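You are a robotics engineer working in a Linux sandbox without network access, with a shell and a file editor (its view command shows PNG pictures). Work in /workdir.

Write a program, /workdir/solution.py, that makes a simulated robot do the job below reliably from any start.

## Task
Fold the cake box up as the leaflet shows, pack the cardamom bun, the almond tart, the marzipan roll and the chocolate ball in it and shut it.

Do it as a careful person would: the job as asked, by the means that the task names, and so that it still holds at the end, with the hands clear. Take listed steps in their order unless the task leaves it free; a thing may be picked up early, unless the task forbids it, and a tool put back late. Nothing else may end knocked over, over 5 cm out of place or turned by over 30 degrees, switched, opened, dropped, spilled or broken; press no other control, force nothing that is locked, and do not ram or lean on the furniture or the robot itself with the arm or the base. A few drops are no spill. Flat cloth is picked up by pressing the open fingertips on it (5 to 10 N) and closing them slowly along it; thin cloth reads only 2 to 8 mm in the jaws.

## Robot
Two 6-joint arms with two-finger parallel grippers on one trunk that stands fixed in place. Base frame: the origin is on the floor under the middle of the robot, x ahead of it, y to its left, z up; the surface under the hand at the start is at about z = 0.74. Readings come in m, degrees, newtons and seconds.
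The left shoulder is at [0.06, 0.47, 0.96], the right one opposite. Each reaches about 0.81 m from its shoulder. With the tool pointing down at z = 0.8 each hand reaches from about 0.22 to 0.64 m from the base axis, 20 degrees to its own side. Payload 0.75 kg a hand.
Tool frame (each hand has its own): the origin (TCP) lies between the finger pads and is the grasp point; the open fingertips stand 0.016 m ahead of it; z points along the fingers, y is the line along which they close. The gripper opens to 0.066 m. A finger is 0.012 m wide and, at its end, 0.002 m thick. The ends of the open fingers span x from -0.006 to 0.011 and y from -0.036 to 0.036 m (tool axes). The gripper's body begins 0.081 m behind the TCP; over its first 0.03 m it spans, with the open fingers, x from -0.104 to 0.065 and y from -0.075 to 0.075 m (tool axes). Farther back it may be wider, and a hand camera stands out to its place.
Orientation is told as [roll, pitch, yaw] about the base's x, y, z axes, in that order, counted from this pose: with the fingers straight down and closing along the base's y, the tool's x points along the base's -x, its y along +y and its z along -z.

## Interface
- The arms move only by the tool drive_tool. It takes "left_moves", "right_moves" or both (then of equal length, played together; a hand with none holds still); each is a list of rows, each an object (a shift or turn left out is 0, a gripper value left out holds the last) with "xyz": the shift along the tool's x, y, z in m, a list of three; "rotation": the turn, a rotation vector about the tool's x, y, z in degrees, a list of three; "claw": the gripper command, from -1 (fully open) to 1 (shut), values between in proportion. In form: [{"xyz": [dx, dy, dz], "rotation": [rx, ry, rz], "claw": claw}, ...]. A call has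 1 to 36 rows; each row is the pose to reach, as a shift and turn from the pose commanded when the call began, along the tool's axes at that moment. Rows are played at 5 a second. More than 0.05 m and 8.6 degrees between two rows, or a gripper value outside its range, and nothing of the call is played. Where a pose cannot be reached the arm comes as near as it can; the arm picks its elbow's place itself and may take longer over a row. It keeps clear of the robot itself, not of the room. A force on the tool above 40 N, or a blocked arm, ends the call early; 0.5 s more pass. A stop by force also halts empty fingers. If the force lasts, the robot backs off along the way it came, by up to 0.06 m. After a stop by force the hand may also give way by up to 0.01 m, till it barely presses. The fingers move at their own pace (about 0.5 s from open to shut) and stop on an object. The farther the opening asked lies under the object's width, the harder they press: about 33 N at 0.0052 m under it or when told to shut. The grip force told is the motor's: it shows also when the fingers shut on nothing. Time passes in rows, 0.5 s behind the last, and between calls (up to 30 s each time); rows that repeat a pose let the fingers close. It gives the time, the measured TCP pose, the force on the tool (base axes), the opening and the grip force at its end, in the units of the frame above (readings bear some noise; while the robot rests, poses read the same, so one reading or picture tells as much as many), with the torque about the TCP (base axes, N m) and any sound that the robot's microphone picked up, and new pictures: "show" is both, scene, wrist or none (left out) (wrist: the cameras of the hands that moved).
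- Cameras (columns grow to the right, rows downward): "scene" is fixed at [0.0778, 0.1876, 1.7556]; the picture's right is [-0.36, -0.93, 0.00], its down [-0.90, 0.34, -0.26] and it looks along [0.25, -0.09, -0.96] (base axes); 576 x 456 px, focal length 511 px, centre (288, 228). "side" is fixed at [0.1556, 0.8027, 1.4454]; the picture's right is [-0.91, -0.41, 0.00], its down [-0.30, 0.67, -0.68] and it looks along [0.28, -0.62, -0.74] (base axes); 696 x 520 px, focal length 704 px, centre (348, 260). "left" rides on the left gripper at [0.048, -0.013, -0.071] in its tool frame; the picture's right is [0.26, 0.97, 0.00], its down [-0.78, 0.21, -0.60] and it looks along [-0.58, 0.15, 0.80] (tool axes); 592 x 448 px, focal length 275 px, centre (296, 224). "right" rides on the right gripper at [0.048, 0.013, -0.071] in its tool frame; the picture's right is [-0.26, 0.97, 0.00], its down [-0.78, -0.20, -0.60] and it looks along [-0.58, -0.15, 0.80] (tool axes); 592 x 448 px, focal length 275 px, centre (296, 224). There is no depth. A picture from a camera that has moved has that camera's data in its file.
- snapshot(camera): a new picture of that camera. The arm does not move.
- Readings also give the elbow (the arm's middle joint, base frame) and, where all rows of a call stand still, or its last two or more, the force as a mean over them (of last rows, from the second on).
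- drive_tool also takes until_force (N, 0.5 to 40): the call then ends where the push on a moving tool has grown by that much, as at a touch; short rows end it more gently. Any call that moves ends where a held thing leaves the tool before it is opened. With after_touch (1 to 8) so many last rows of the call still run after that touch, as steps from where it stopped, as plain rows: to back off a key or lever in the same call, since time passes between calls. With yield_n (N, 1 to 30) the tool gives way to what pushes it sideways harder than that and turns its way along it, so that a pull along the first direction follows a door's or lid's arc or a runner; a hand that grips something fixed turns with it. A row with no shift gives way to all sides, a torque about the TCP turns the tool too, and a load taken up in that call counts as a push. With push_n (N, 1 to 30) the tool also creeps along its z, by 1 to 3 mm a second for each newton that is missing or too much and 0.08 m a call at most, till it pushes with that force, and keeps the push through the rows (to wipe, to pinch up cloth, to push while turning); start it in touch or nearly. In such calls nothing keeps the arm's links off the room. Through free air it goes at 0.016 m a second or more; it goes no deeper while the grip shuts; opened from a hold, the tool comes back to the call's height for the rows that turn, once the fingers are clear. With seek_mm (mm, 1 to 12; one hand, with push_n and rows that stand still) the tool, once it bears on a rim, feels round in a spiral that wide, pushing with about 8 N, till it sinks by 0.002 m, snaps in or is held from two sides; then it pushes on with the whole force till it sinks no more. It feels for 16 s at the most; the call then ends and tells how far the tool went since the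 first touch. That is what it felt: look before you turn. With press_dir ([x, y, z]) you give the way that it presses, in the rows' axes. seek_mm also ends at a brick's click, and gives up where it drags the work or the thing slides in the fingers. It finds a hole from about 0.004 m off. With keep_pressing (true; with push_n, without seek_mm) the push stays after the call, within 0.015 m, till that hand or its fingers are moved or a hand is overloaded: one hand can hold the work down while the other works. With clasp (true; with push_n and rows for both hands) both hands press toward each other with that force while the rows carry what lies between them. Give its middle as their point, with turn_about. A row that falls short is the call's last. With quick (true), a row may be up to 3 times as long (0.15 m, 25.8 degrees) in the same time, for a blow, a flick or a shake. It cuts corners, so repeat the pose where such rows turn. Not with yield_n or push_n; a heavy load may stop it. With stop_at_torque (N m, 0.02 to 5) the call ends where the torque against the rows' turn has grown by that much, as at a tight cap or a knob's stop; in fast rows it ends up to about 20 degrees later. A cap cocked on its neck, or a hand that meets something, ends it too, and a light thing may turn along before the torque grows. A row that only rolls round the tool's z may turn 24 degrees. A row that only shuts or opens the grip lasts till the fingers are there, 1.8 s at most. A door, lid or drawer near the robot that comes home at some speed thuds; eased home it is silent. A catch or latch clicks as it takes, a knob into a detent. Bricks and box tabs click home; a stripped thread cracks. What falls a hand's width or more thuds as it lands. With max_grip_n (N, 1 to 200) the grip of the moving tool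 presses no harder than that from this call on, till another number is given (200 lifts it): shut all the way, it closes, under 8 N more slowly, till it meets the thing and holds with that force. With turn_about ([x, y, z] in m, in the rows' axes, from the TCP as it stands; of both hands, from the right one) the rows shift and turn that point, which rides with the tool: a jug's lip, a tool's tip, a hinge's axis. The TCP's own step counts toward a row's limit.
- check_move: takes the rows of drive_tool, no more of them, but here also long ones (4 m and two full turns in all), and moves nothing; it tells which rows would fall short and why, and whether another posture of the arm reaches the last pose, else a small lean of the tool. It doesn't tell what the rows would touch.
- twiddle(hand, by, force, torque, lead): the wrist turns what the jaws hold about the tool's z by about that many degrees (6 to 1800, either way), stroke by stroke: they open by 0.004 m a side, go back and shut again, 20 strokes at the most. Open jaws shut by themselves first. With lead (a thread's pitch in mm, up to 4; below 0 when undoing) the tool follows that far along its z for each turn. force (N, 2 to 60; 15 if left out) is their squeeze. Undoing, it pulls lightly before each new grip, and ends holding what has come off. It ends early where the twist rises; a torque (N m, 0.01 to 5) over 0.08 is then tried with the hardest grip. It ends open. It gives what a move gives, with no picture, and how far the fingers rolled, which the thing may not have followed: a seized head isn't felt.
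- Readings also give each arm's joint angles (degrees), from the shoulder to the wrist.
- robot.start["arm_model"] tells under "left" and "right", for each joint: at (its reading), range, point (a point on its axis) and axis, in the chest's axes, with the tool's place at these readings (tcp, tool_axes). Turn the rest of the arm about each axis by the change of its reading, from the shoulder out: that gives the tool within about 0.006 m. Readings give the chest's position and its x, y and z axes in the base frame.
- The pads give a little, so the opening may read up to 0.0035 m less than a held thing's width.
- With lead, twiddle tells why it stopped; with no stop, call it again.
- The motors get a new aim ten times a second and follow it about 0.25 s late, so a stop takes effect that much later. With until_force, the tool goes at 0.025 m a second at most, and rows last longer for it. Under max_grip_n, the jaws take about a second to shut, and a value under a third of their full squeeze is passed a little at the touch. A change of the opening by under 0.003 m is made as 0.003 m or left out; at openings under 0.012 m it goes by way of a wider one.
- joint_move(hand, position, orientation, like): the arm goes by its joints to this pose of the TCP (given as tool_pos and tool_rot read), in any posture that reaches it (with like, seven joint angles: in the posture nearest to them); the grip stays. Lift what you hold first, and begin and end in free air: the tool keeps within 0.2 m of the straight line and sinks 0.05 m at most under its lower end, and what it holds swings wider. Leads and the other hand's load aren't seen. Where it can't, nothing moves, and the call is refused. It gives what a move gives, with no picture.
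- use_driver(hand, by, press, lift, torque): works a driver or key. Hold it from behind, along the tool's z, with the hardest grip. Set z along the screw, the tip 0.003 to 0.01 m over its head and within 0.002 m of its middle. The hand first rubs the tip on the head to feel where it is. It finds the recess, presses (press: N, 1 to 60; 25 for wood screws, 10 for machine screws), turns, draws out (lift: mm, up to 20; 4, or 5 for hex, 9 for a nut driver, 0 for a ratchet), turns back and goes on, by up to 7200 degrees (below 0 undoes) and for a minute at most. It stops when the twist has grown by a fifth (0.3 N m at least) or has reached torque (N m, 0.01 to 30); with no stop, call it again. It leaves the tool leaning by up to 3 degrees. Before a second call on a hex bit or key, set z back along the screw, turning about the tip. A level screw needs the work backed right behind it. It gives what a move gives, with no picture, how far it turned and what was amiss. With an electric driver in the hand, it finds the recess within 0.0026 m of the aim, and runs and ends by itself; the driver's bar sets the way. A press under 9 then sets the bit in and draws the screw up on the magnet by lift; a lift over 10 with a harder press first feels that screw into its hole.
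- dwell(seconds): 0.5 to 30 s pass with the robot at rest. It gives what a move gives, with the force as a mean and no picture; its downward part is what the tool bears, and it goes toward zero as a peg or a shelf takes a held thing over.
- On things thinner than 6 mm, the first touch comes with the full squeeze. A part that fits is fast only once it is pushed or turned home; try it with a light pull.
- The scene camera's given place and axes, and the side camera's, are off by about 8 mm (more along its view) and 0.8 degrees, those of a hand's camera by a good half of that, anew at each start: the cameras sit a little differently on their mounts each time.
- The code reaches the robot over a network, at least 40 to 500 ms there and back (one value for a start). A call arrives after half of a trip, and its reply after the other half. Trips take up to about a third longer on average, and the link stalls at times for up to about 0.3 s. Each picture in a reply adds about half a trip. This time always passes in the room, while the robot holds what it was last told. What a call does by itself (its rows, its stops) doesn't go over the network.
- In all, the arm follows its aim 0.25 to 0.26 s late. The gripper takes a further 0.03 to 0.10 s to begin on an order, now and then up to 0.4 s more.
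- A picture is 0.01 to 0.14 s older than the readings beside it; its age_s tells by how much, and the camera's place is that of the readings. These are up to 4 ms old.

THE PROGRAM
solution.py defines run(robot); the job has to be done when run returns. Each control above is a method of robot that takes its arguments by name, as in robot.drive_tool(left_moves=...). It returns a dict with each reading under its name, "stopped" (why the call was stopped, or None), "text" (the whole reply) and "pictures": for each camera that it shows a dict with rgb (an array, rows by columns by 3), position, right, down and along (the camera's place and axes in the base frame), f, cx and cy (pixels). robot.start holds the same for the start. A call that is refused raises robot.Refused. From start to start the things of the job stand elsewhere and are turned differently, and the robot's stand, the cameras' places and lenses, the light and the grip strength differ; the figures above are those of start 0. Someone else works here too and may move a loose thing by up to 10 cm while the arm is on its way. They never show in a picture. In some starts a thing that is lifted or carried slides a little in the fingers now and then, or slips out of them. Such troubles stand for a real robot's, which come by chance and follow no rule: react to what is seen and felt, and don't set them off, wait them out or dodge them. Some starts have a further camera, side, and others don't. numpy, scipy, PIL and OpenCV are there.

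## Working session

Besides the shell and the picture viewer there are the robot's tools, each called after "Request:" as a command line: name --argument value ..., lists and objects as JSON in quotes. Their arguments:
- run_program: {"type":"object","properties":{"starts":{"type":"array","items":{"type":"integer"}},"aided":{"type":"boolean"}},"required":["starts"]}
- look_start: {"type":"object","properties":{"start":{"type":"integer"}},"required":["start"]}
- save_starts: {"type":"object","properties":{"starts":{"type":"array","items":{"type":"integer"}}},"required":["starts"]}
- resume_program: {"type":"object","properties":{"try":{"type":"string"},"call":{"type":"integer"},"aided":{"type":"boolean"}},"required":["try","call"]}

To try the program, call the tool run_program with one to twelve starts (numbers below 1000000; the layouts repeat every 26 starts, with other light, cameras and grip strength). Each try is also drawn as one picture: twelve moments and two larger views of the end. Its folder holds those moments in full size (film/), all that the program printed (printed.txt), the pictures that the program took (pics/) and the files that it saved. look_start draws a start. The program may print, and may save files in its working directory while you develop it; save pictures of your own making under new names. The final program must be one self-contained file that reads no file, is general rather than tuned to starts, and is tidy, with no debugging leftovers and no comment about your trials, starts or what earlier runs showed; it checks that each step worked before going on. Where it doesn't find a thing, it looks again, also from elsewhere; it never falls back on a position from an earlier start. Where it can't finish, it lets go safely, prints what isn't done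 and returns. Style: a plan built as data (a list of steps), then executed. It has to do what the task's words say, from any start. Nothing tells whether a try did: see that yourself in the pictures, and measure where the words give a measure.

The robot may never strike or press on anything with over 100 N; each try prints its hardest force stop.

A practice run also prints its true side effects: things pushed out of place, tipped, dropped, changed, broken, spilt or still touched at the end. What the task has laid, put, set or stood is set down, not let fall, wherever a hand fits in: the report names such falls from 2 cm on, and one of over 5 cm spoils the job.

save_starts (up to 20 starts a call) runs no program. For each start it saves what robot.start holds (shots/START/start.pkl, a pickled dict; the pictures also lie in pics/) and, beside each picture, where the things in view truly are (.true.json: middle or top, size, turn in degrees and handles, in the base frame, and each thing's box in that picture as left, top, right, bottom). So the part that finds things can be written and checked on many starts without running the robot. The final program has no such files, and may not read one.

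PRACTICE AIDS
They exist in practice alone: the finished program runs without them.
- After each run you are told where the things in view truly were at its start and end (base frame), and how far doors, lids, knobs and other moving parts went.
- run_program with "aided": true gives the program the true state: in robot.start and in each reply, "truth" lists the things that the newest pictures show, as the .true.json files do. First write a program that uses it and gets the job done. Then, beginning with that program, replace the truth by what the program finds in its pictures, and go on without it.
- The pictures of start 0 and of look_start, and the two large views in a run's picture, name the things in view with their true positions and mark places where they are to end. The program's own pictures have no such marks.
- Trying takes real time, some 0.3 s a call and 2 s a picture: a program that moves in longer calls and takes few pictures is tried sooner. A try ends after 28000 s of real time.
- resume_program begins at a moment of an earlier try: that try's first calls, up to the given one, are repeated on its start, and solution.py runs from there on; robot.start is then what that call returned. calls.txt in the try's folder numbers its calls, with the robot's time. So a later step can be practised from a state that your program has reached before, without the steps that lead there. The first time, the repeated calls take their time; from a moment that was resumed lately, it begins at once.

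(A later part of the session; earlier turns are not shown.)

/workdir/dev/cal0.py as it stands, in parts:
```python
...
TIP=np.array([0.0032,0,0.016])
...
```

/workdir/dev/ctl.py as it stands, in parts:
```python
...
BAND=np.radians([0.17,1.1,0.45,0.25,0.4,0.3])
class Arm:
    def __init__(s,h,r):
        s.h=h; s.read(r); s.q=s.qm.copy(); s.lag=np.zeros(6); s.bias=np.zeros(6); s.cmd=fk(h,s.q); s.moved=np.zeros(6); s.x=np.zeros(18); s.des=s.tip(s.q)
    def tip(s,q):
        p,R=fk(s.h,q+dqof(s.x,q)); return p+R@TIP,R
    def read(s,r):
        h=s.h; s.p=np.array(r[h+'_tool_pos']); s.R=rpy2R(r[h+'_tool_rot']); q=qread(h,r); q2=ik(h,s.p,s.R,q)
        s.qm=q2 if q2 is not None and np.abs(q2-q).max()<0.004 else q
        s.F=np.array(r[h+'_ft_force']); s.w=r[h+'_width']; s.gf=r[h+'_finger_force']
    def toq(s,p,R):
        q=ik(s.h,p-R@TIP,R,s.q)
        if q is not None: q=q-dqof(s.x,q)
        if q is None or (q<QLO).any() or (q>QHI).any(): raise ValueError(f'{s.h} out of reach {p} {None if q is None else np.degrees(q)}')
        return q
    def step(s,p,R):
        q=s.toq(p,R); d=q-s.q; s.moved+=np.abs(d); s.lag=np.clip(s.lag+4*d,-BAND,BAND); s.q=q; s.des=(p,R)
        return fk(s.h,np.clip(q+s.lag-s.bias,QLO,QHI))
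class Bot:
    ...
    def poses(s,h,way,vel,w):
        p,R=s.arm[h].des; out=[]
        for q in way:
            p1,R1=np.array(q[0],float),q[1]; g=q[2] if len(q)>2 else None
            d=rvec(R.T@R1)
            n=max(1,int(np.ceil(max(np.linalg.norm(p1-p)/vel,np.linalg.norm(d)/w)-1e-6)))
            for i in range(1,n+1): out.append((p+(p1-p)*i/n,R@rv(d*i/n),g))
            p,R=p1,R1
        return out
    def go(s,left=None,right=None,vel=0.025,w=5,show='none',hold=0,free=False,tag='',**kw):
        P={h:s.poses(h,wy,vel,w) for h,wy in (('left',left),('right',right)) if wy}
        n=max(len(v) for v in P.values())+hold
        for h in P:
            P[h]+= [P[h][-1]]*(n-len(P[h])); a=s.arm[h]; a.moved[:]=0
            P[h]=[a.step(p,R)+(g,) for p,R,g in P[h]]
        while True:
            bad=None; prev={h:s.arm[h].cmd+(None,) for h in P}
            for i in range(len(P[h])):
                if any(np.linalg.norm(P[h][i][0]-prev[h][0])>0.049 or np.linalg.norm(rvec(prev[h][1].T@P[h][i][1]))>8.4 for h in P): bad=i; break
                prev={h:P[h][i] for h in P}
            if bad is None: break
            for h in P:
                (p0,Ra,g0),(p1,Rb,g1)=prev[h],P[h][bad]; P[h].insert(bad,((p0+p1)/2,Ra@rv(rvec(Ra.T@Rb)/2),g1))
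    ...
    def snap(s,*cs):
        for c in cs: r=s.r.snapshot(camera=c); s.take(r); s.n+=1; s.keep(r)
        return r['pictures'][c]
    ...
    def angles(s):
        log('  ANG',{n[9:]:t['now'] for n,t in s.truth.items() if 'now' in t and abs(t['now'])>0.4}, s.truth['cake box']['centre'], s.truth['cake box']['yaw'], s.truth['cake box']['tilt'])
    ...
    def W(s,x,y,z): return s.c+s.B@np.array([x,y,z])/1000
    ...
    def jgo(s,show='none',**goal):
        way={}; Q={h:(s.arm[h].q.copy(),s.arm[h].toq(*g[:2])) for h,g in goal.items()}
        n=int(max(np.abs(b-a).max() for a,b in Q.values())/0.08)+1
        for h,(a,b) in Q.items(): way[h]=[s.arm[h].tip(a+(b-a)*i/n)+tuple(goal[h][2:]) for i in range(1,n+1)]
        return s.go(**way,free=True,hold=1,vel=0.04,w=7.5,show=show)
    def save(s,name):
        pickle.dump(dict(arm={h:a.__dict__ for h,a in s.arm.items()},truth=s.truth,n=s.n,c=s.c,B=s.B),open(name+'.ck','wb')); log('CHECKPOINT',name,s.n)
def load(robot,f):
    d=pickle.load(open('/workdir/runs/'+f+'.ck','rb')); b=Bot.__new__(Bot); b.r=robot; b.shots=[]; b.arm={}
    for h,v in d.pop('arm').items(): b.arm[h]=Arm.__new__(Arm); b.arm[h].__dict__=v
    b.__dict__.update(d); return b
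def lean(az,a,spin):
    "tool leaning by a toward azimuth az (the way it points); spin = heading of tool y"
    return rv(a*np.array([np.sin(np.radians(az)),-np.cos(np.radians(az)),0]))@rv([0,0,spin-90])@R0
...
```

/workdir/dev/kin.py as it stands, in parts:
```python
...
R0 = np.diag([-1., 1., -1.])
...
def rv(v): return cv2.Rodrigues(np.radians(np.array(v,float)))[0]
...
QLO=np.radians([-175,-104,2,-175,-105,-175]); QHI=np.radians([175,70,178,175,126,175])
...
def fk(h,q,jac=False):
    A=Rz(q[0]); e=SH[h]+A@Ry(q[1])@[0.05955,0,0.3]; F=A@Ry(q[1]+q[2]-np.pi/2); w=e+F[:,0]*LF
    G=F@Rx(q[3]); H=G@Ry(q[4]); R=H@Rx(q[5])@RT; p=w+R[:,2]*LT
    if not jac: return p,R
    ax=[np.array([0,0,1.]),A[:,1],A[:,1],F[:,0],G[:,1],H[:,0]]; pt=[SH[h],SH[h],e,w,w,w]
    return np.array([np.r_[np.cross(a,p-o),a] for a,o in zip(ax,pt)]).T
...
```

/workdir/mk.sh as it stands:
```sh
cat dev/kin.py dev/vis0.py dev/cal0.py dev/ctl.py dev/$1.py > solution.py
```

View /workdir/v/a.png

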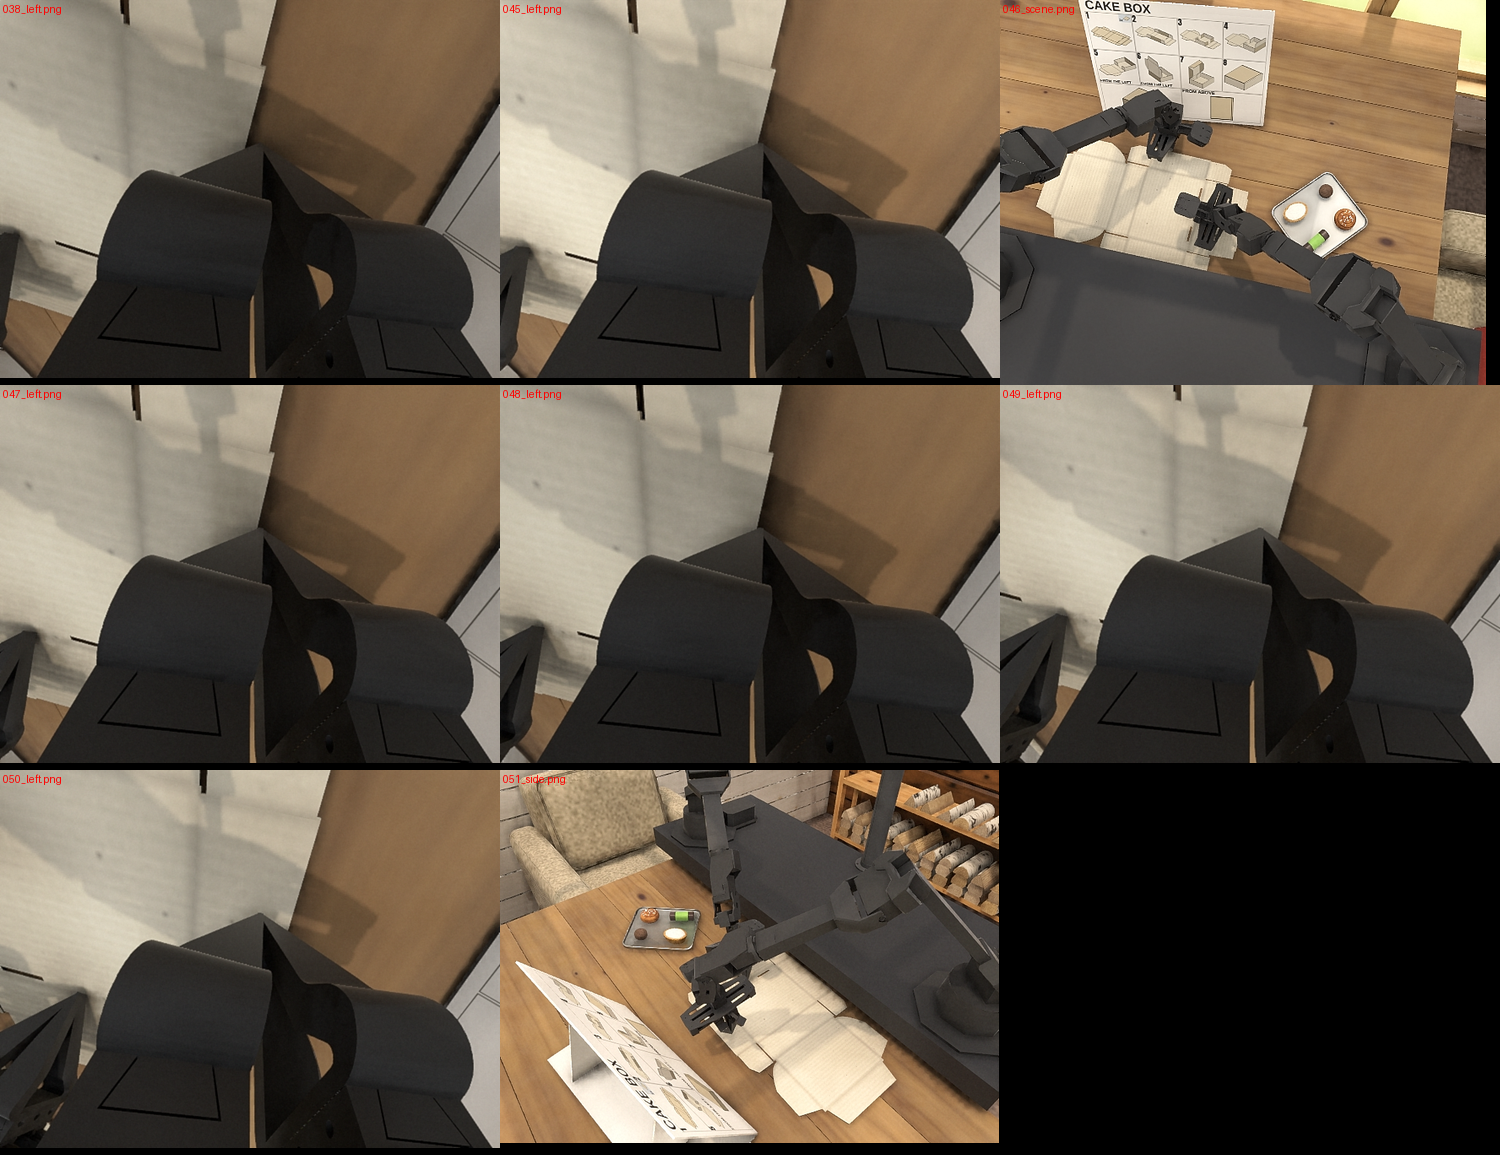

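```bash
cd /workdir; python3 - <<'E'
s=open('dev/ctl.py').read()
s=s.replace("""    def step(s,p,R):""","""    def step(s,p,R,F=None):""")
s=s.replace("return fk(s.h,np.clip(q+s.lag-s.bias,QLO,QHI))","""ff=0 if F is None else fk(s.h,q,True).T@np.r_[F,np.cross(R@TIP,F)]/KP
        s.push=np.zeros(3) if F is None else F
        return fk(s.h,np.clip(q+s.lag-s.bias+ff,QLO,QHI))""")
s=s.replace("class Arm:","KP=np.array([43,265,227,10.4,37,10.4])\nclass Arm:\n    push=np.zeros(3)")
s=s.replace("p,R=s.arm[h].des; out=[]","p,R=s.arm[h].des; out=[]; F=s.arm[h].push")
s=s.replace("g=q[2] if len(q)>2 else None","g=q[2] if len(q)>2 else None; F1=np.array(q[3],float) if len(q)>3 else np.zeros(3)")
s=s.replace("R@rv(d*i/n),g))\n            p,R=p1,R1","R@rv(d*i/n),g,F+(F1-F)*i/n))\n            p,R,F=p1,R1,F1")
s=s.replace("a.step(p,R)+(g,) for p,R,g in P[h]","a.step(p,R,F)+(g,) for p,R,g,F in P[h]")
s+='''
def at(p,R,side,w):
    "tool tip-centre when the finger on `side` (+-1 along tool y) has its tip at p"
    return p-R[:,1]*side*w/2
'''
open('dev/ctl.py','w').write(s)
E
cat > dev/e5.py <<'E'
def run(robot):
    b=load(robot,'007_start19/cal'); W=b.W; B=b.B
    b.jgo(right=(np.array([0.30,-0.30,0.95]),R0))
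    O=lambda a: B@lean(0,a,0)
    R=O(-2.5); p=W(86,0,3)
    b.jgo(left=(at(p+[0,0,.08],R,-1,.066),R,0.066))
    b.go(left=[(at(p+[0,0,.01],R,-1,.066),R)],free=True,hold=1)
    F=[0,0,-10]
    b.go(left=[(at(p,R,-1,.066),R),(at(p,R,-1,.066),R,None,F)],vel=.004,show='wrist')
    b.go(left=[(at(p,R,-1,.059),R,0.0,F)],hold=6,max_grip_n=6,show='wrist'); b.angles()
    for a in (5,10,20,30,40,50):
        R=O(a); b.go(left=[(at(p,R,-1,.058),R,None,F)],w=2.5,show='wrist',tag=f'a{a}'); b.angles()
    b.snap('side'); b.save('up')
    b.go(left=[(at(p,R,-1,.066),R,0.066,F)],hold=2,show='wrist'); b.angles()
    b.go(left=[(at(p+[0,0,.06],R,-1,.066),R,0.066)],hold=2,show='both'); b.angles()
E
sh mk.sh e5; grep -c . runs/007_start19/calls.txt; sed -n 14,17p runs/007_start19/calls.txt
```

```text
41
14 48.1 s drive_tool
15 52.9 s drive_tool
16 57.4 s drive_tool
17 58.4 s drive_tool
```

Request:
resume_program --try "007_start19" --call 15 --aided true

```text
start 19: the program ran to its end; ended at 81 s after 14 calls; force stops 0; side effects: none; picture: runs/008_start19/film.png
truly, at the start (base frame, m): cake box middle [0.314, 0.13, 0.741], turned -5.0 degrees; cardamom bun middle [0.374, -0.297, 0.757], turned 47.0 degrees; cake box inside top [0.314, 0.132, 0.743], turned -5.0 degrees; almond tart middle [0.364, -0.173, 0.757], turned 131.0 degrees; marzipan roll middle [0.304, -0.236, 0.756], turned 142.0 degrees; chocolate ball middle [0.433, -0.238, 0.759], turned 47.0 degrees; cake box front wall middle [0.305, 0.027, 0.741], turned to -0.0 degrees (shut 90.0, open 0.0); cake box wall top middle [0.303, -0.002, 0.741], turned to -0.0 degrees (shut 90.0, open 0.0); cake box right front ear middle [0.423, 0.018, 0.741], turned to -0.0 degrees (shut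 90.0, open 0.0); cake box right side middle [0.432, 0.12, 0.741], turned to -0.0 degrees (shut 90.0, open 0.0); cake box inner wall middle [0.3, -0.032, 0.741], turned to -0.0 degrees (shut 90.0, open 0.0); cake box left front ear middle [0.188, 0.038, 0.741], turned to -0.0 degrees (shut 90.0, open 0.0); cake box back wall middle [0.323, 0.233, 0.741], turned to -0.0 degrees (shut 90.0, open 0.0); cake box left side middle [0.196, 0.14, 0.741], turned to -0.0 degrees (shut 90.0, open 0.0); cake box right back ear middle [0.44, 0.223, 0.741], turned to 0.0 degrees (shut 90.0, open 0.0); cake tray middle [0.367, -0.235, 0.745], turned 47.0 degrees
truly, at the end (base frame, m): cake box middle [0.302, 0.125, 0.742], turned -4.0 degrees; cardamom bun middle [0.374, -0.297, 0.757], turned 47.0 degrees; cake box inside top [0.302, 0.127, 0.743], turned -4.0 degrees; almond tart middle [0.364, -0.173, 0.757], turned 131.0 degrees; marzipan roll middle [0.304, -0.236, 0.756], turned 142.0 degrees; chocolate ball middle [0.433, -0.238, 0.759], turned 47.0 degrees; cake box right side middle [0.419, 0.116, 0.744], turned to 4.2 degrees (shut 90.0, open 0.0); cake box right back ear middle [0.427, 0.218, 0.744], turned to 0.3 degrees (shut 90.0, open 0.0); cake box right front ear middle [0.412, 0.014, 0.743], turned to -0.3 degrees (shut 90.0, open 0.0); cake box back wall middle [0.309, 0.228, 0.742], turned to -0.0 degrees (shut 90.0, open 0.0); cake box front wall middle [0.294, 0.022, 0.742], turned to -0.2 degrees (shut 90.0, open 0.0); cake box wall top middle [0.292, -0.008, 0.742], turned to 0.1 degrees (shut 90.0, open 0.0); cake box inner wall middle [0.29, -0.037, 0.742], turned to 0.1 degrees (shut 90.0, open 0.0); cake box right lid wing middle [0.424, 0.321, 0.742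], turned to 0.2 degrees (shut 90.0, open 0.0); cake box leaflet middle [0.643, 0.17, 0.873], turned -82.0 degrees; cake box lid middle [0.317, 0.326, 0.741], turned to 0.0 degrees (shut 90.0, open 0.0)
truly, parts that move: cake box front wall turns from 90 (shut) to 0 (open) degrees: -0 at the start, -0.2 to 0.1 on the way, -0.2 at the end; cake box wall top turns from 90 (shut) to 0 (open) degrees: -0 at the start, -0 to 0.1 on the way, 0.1 at the end; cake box right front ear turns from 90 (shut) to 0 (open) degrees: -0 at the start, -0.3 to -0 on the way, -0.3 at the end; cake box right side turns from 90 (shut) to 0 (open) degrees: -0 at the start, -0 to 20.6 on the way, 4.2 at the end; cake box inner wall turns from 90 (shut) to 0 (open) degrees: -0 at the start, -0 to 0.1 on the way, 0.1 at the end; cake box left front ear turns from 90 (shut) to 0 (open) degrees: -0 at the start, -0 to -0 on the way, -0 at the end; cake box back wall turns from 90 (shut) to 0 (open) degrees: -0 at the start, -0 to -0 on the way, -0 at the end; cake box left side turns from 90 (shut) to 0 (open) degrees: -0 at the start, -0 to -0 on the way, 0 at the end
```

```bash
cd /workdir; cat runs/008_start19/log.txt | head -60; ls runs/008_start19 runs/008_start19/pics
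```

```text
16  r t 56.4 [  18.8 -427.9  215.2] e [-2.8  2.   5.2] F [10.  9.  0.] w 0.066 0.1
17  l t 60.2 [118.8  -0.4  76.7] e [-0.2 -0.4 -4.9] F [-11.  10.   2.] w 0.066 0.1
18  l t 61.8 [116.3  -0.7   8.7] e [-2.7 -0.7 -2.8] F [ 4. -2.  4.] w 0.066 0.1
19  l t 63.4 [115.1   0.3   1. ] e [-3.8  0.3 -0.6] F [-4.  4. 19.] w 0.0653 0.1
20  l t 65.7 [113.6  -0.1   1.4] e [-1.8 -0.1 -0.3] F [13. -8.  5.] w 0.0508 6.6
  ANG {} [0.309, 0.13, 0.741] -5.0 0
21 a5 l t 67.2 [112.8   0.3   4.7] e [-2.1  0.3 -0.9] F [ 15. -10.   2.] w 0.0499 5.7
  ANG {'right side': 6.8} [0.308, 0.13, 0.741] -5.0 0
22 a10 l t 68.6 [111.2   1.    7.3] e [-3.4  1.  -0.8] F [ 14. -11.   2.] w 0.0499 5.1
  ANG {'right side': 11.4} [0.307, 0.131, 0.741] -4.0 0
23 a20 l t 70.3 [108.6   1.1  11.6] e [-4.6  1.1 -1.4] F [12. -9.  4.] w 0.0499 5.6
  ANG {'right side': 20.6} [0.306, 0.13, 0.741] -4.0 0
24 a30 l t 72.7 [101.7   1.   10.9] e [-9.4  1.  -6.6] F [ 2. -3. -2.] w 0.0256 0.0
  ANG {'right side': 3.5} [0.308, 0.13, 0.742] -4.0 0
25 a40 l t 74.5 [98.9  2.5 13.2] e [-9.3  2.5 -8.4] F [ 3. -4.  0.] w 0.0 9.1
  ANG {'right side': 3.5} [0.308, 0.13, 0.742] -4.0 0
26 a50 l t 76.4 [92.8  6.9  6.8] e [-11.8   6.9 -18.5] F [ 2. -2.  4.] w 0.0 9.1
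  ANG {'right side': 3.5} [0.308, 0.13, 0.742] -4.0 0
CHECKPOINT up 27
28  l t 78.3 [106.6   6.2  27.8] e [-0.6  6.2 -0.5] F [-2.  9. 12.] w 0.0636 0.0
  ANG {} [0.302, 0.126, 0.742] -2.0 0
29  l t 80.3 [108.1   1.3  90.1] e [0.8 1.3 1.8] F [ 7. -8. -8.] w 0.0655 0.0
  ANG {'right side': 4.2} [0.302, 0.125, 0.742] -4.0 0
runs/008_start19:
calls.txt
film
film.png
log.txt
pics
printed.txt
solution.py
up.ck

runs/008_start19/pics:
022_right.json
022_right.png
028_left.json
028_left.png
029_left.json
029_left.png
030_left.json
030_left.png
032_left.json
032_left.png
033_left.json
033_left.png
034_left.json
034_left.png
036_left.json
036_left.png
037_left.json
037_left.png
038_side.json
038_side.png
039_left.json
039_left.png
041_left.json
041_left.png
041_scene.json
041_scene.png
```

```bash
cd /workdir; cat dev/ctl.py; cat dev/e5.py
```

```text
LOG=open('log.txt','w')
def log(*a): print(*a,file=LOG,flush=True)
def claw(w): return float(np.clip(1-2*w/0.066,-1,1))
BAND=np.radians([0.17,1.1,0.45,0.25,0.4,0.3])
KP=np.array([43,265,227,10.4,37,10.4])
class Arm:
    push=np.zeros(3)
    def __init__(s,h,r):
        s.h=h; s.read(r); s.q=s.qm.copy(); s.lag=np.zeros(6); s.bias=np.zeros(6); s.cmd=fk(h,s.q); s.moved=np.zeros(6); s.x=np.zeros(18); s.des=s.tip(s.q)
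    def tip(s,q):
        p,R=fk(s.h,q+dqof(s.x,q)); return p+R@TIP,R
    def read(s,r):
        h=s.h; s.p=np.array(r[h+'_tool_pos']); s.R=rpy2R(r[h+'_tool_rot']); q=qread(h,r); q2=ik(h,s.p,s.R,q)
        s.qm=q2 if q2 is not None and np.abs(q2-q).max()<0.004 else q
        s.F=np.array(r[h+'_ft_force']); s.w=r[h+'_width']; s.gf=r[h+'_finger_force']
    def toq(s,p,R):
        q=ik(s.h,p-R@TIP,R,s.q)
        if q is not None: q=q-dqof(s.x,q)
        if q is None or (q<QLO).any() or (q>QHI).any(): raise ValueError(f'{s.h} out of reach {p} {None if q is None else np.degrees(q)}')
        return q
    def step(s,p,R,F=None):
        q=s.toq(p,R); d=q-s.q; s.moved+=np.abs(d); s.lag=np.clip(s.lag+4*d,-BAND,BAND); s.q=q; s.des=(p,R)
        ff=0 if F is None else fk(s.h,q,True).T@np.r_[F,np.cross(R@TIP,F)]/KP
        s.push=np.zeros(3) if F is None else F
        return fk(s.h,np.clip(q+s.lag-s.bias+ff,QLO,QHI))
class Bot:
    def __init__(s, robot):
        s.r=robot; s.arm={h:Arm(h,robot.start) for h in SH}; s.truth={}; s.take(robot.start); s.n=0; s.shots=[]; s.c,s.B=s.frame()
    def take(s,r):
        s.last=r
        for a in s.arm.values():
            if 'left_tool_pos' in r: a.read(r)
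        for t in r.get('truth') or []: s.truth[t['name']]=t
    def poses(s,h,way,vel,w):
        p,R=s.arm[h].des; out=[]; F=s.arm[h].push
        for q in way:
            p1,R1=np.array(q[0],float),q[1]; g=q[2] if len(q)>2 else None; F1=np.array(q[3],float) if len(q)>3 else np.zeros(3)
            d=rvec(R.T@R1)
            n=max(1,int(np.ceil(max(np.linalg.norm(p1-p)/vel,np.linalg.norm(d)/w)-1e-6)))
            for i in range(1,n+1): out.append((p+(p1-p)*i/n,R@rv(d*i/n),g,F+(F1-F)*i/n))
            p,R,F=p1,R1,F1
        return out
    def go(s,left=None,right=None,vel=0.025,w=5,show='none',hold=0,free=False,tag='',**kw):
        P={h:s.poses(h,wy,vel,w) for h,wy in (('left',left),('right',right)) if wy}
        n=max(len(v) for v in P.values())+hold
        for h in P:
            P[h]+= [P[h][-1]]*(n-len(P[h])); a=s.arm[h]; a.moved[:]=0
            P[h]=[a.step(p,R,F)+(g,) for p,R,g,F in P[h]]
        while True:
            bad=None; prev={h:s.arm[h].cmd+(None,) for h in P}
            for i in range(len(P[h])):
                if any(np.linalg.norm(P[h][i][0]-prev[h][0])>0.049 or np.linalg.norm(rvec(prev[h][1].T@P[h][i][1]))>8.4 for h in P): bad=i; break
                prev={h:P[h][i] for h in P}
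            if bad is None: break
            for h in P:
                (p0,Ra,g0),(p1,Rb,g1)=prev[h],P[h][bad]; P[h].insert(bad,((p0+p1)/2,Ra@rv(rvec(Ra.T@Rb)/2),g1))
        n=len(P[h])
        for i in range(0,n,36):
            a={}
            for h in P:
                p0,Rc=s.arm[h].cmd; rr=[]
                for p,R,g in P[h][i:i+36]:
                    row={'xyz':(Rc.T@(p-p0)).tolist(),'rotation':rvec(Rc.T@R).tolist()}
                    if g is not None: row['claw']=claw(g)
                    rr.append(row)
                a[h+'_moves']=rr
            if show!='none' and i+36>=n: a['show']=show
            r=s.r.drive_tool(**a,**kw); s.take(r); s.n+=1; s.keep(r)
            for h in P: s.arm[h].cmd=P[h][i:i+36][-1][:2]
            extra=[l for l in r['text'].split('\n') if not l.startswith(('left','right','time_s','chest')) or 'short' in l]
            if extra: log('   TEXT',extra)
            if r['stopped']:
                log('STOP',r['stopped'])
                for h in P:
                    a=s.arm[h]; a.q=a.qm.copy(); a.lag[:]=0; a.bias[:]=0; a.cmd=fk(h,a.q); a.des=a.tip(a.q)
                break
        for h in P:
            a=s.arm[h]; p,R=a.tip(a.qm)
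            log(s.n,tag,h[0],'t',r['time_s'],np.round(s.B.T@(p-s.c)*1000,1),'e',np.round(s.B.T@(p-a.des[0])*1000,1),'F',np.round(s.B.T@a.F),'w',a.w,a.gf)
            if free: a.bias+=np.where(a.moved>BAND,0.4,0)*(a.qm-a.q)
        return r
    def keep(s,r):
        for c,p in (r.get('pictures') or {}).items():
            s.shots.append(dict(p,cam=c,n=s.n,q={h:a.qm for h,a in s.arm.items()},lag={h:a.lag.copy() for h,a in s.arm.items()},w={h:a.w for h,a in s.arm.items()},truth=dict(s.truth)))
    def snap(s,*cs):
        for c in cs: r=s.r.snapshot(camera=c); s.take(r); s.n+=1; s.keep(r)
        return r['pictures'][c]
    def frame(s):
        return frame_of(s.truth)
        for a,b_,k in (('right side','left side',0),('back wall','front wall',-90)):
            if 'cake box '+a in T and 'cake box '+b_ in T:
                a=np.array(T['cake box '+a]['pivot'])-np.array(T['cake box '+b_]['pivot']); break
        c=np.array(T['cake box']['centre']); c[2]=0.74
        return c, rv([0,0,np.degrees(np.arctan2(a[1],a[0]))+k])
    def angles(s):
        log('  ANG',{n[9:]:t['now'] for n,t in s.truth.items() if 'now' in t and abs(t['now'])>0.4}, s.truth['cake box']['centre'], s.truth['cake box']['yaw'], s.truth['cake box']['tilt'])
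    def dump(s): pickle.dump(s.shots,open('shots.pkl','wb'))
    def W(s,x,y,z): return s.c+s.B@np.array([x,y,z])/1000
    def O(s,z,y): return s.B@axes(z,y)
    def jgo(s,show='none',**goal):
        way={}; Q={h:(s.arm[h].q.copy(),s.arm[h].toq(*g[:2])) for h,g in goal.items()}
        n=int(max(np.abs(b-a).max() for a,b in Q.values())/0.08)+1
        for h,(a,b) in Q.items(): way[h]=[s.arm[h].tip(a+(b-a)*i/n)+tuple(goal[h][2:]) for i in range(1,n+1)]
        return s.go(**way,free=True,hold=1,vel=0.04,w=7.5,show=show)
    def save(s,name):
        pickle.dump(dict(arm={h:a.__dict__ for h,a in s.arm.items()},truth=s.truth,n=s.n,c=s.c,B=s.B),open(name+'.ck','wb')); log('CHECKPOINT',name,s.n)
def load(robot,f):
    d=pickle.load(open('/workdir/runs/'+f+'.ck','rb')); b=Bot.__new__(Bot); b.r=robot; b.shots=[]; b.arm={}
    for h,v in d.pop('arm').items(): b.arm[h]=Arm.__new__(Arm); b.arm[h].__dict__=v
    b.__dict__.update(d); return b
def lean(az,a,spin):
    "tool leaning by a toward azimuth az (the way it points); spin = heading of tool y"
    return rv(a*np.array([np.sin(np.radians(az)),-np.cos(np.radians(az)),0]))@rv([0,0,spin-90])@R0
def prefix(robot):
    b=Bot(robot); W=b.W; B=b.B
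    park={'left':(np.array([0.30,0.42,0.98]),R0),'right':(np.array([0.30,-0.35,0.98]),R0)}
    b.jgo(**park); b.snap('scene','side')
    for p,R in [(W(50,150,130),lean(0,0,0)),(W(60,60,110),lean(-90,30,30)),(W(60,-60,100),lean(-60,20,90)),(W(20,60,110),lean(180,25,90)),(W(-40,120,130),lean(180,15,170)),(W(40,200,130),lean(90,15,140))]:
        b.jgo(left=(p,B@R,0.066),show='wrist')
    b.jgo(left=park['left'])
    for p,R in [(W(60,-120,130),lean(90,15,90)),(W(60,-20,100),lean(70,40,130)),(W(0,-30,110),lean(110,30,180)),(W(20,-80,90),lean(90,35,60)),(W(-20,-160,110),lean(90,5,170))]:
        b.jgo(right=(p,B@R,0.066),show='wrist')
    for h,a in b.arm.items(): a.x=calibrate(h,[p for p in b.shots if p['cam']==h],b.c,b.B); a.des=a.tip(a.q)
    b.save('cal'); return b

def at(p,R,side,w):
    "tool tip-centre when the finger on `side` (+-1 along tool y) has its tip at p"
    return p-R[:,1]*side*w/2
def run(robot):
    b=load(robot,'007_start19/cal'); W=b.W; B=b.B
    b.jgo(right=(np.array([0.30,-0.30,0.95]),R0))
    O=lambda a: B@lean(0,a,0)
    R=O(-2.5); p=W(86,0,3)
    b.jgo(left=(at(p+[0,0,.08],R,-1,.066),R,0.066))
    b.go(left=[(at(p+[0,0,.01],R,-1,.066),R)],free=True,hold=1)
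    F=[0,0,-10]
    b.go(left=[(at(p,R,-1,.066),R),(at(p,R,-1,.066),R,None,F)],vel=.004,show='wrist')
    b.go(left=[(at(p,R,-1,.059),R,0.0,F)],hold=6,max_grip_n=6,show='wrist'); b.angles()
    for a in (5,10,20,30,40,50):
        R=O(a); b.go(left=[(at(p,R,-1,.058),R,None,F)],w=2.5,show='wrist',tag=f'a{a}'); b.angles()
    b.snap('side'); b.save('up')
    b.go(left=[(at(p,R,-1,.066),R,0.066,F)],hold=2,show='wrist'); b.angles()
    b.go(left=[(at(p+[0,0,.06],R,-1,.066),R,0.066)],hold=2,show='both'); b.angles()
```

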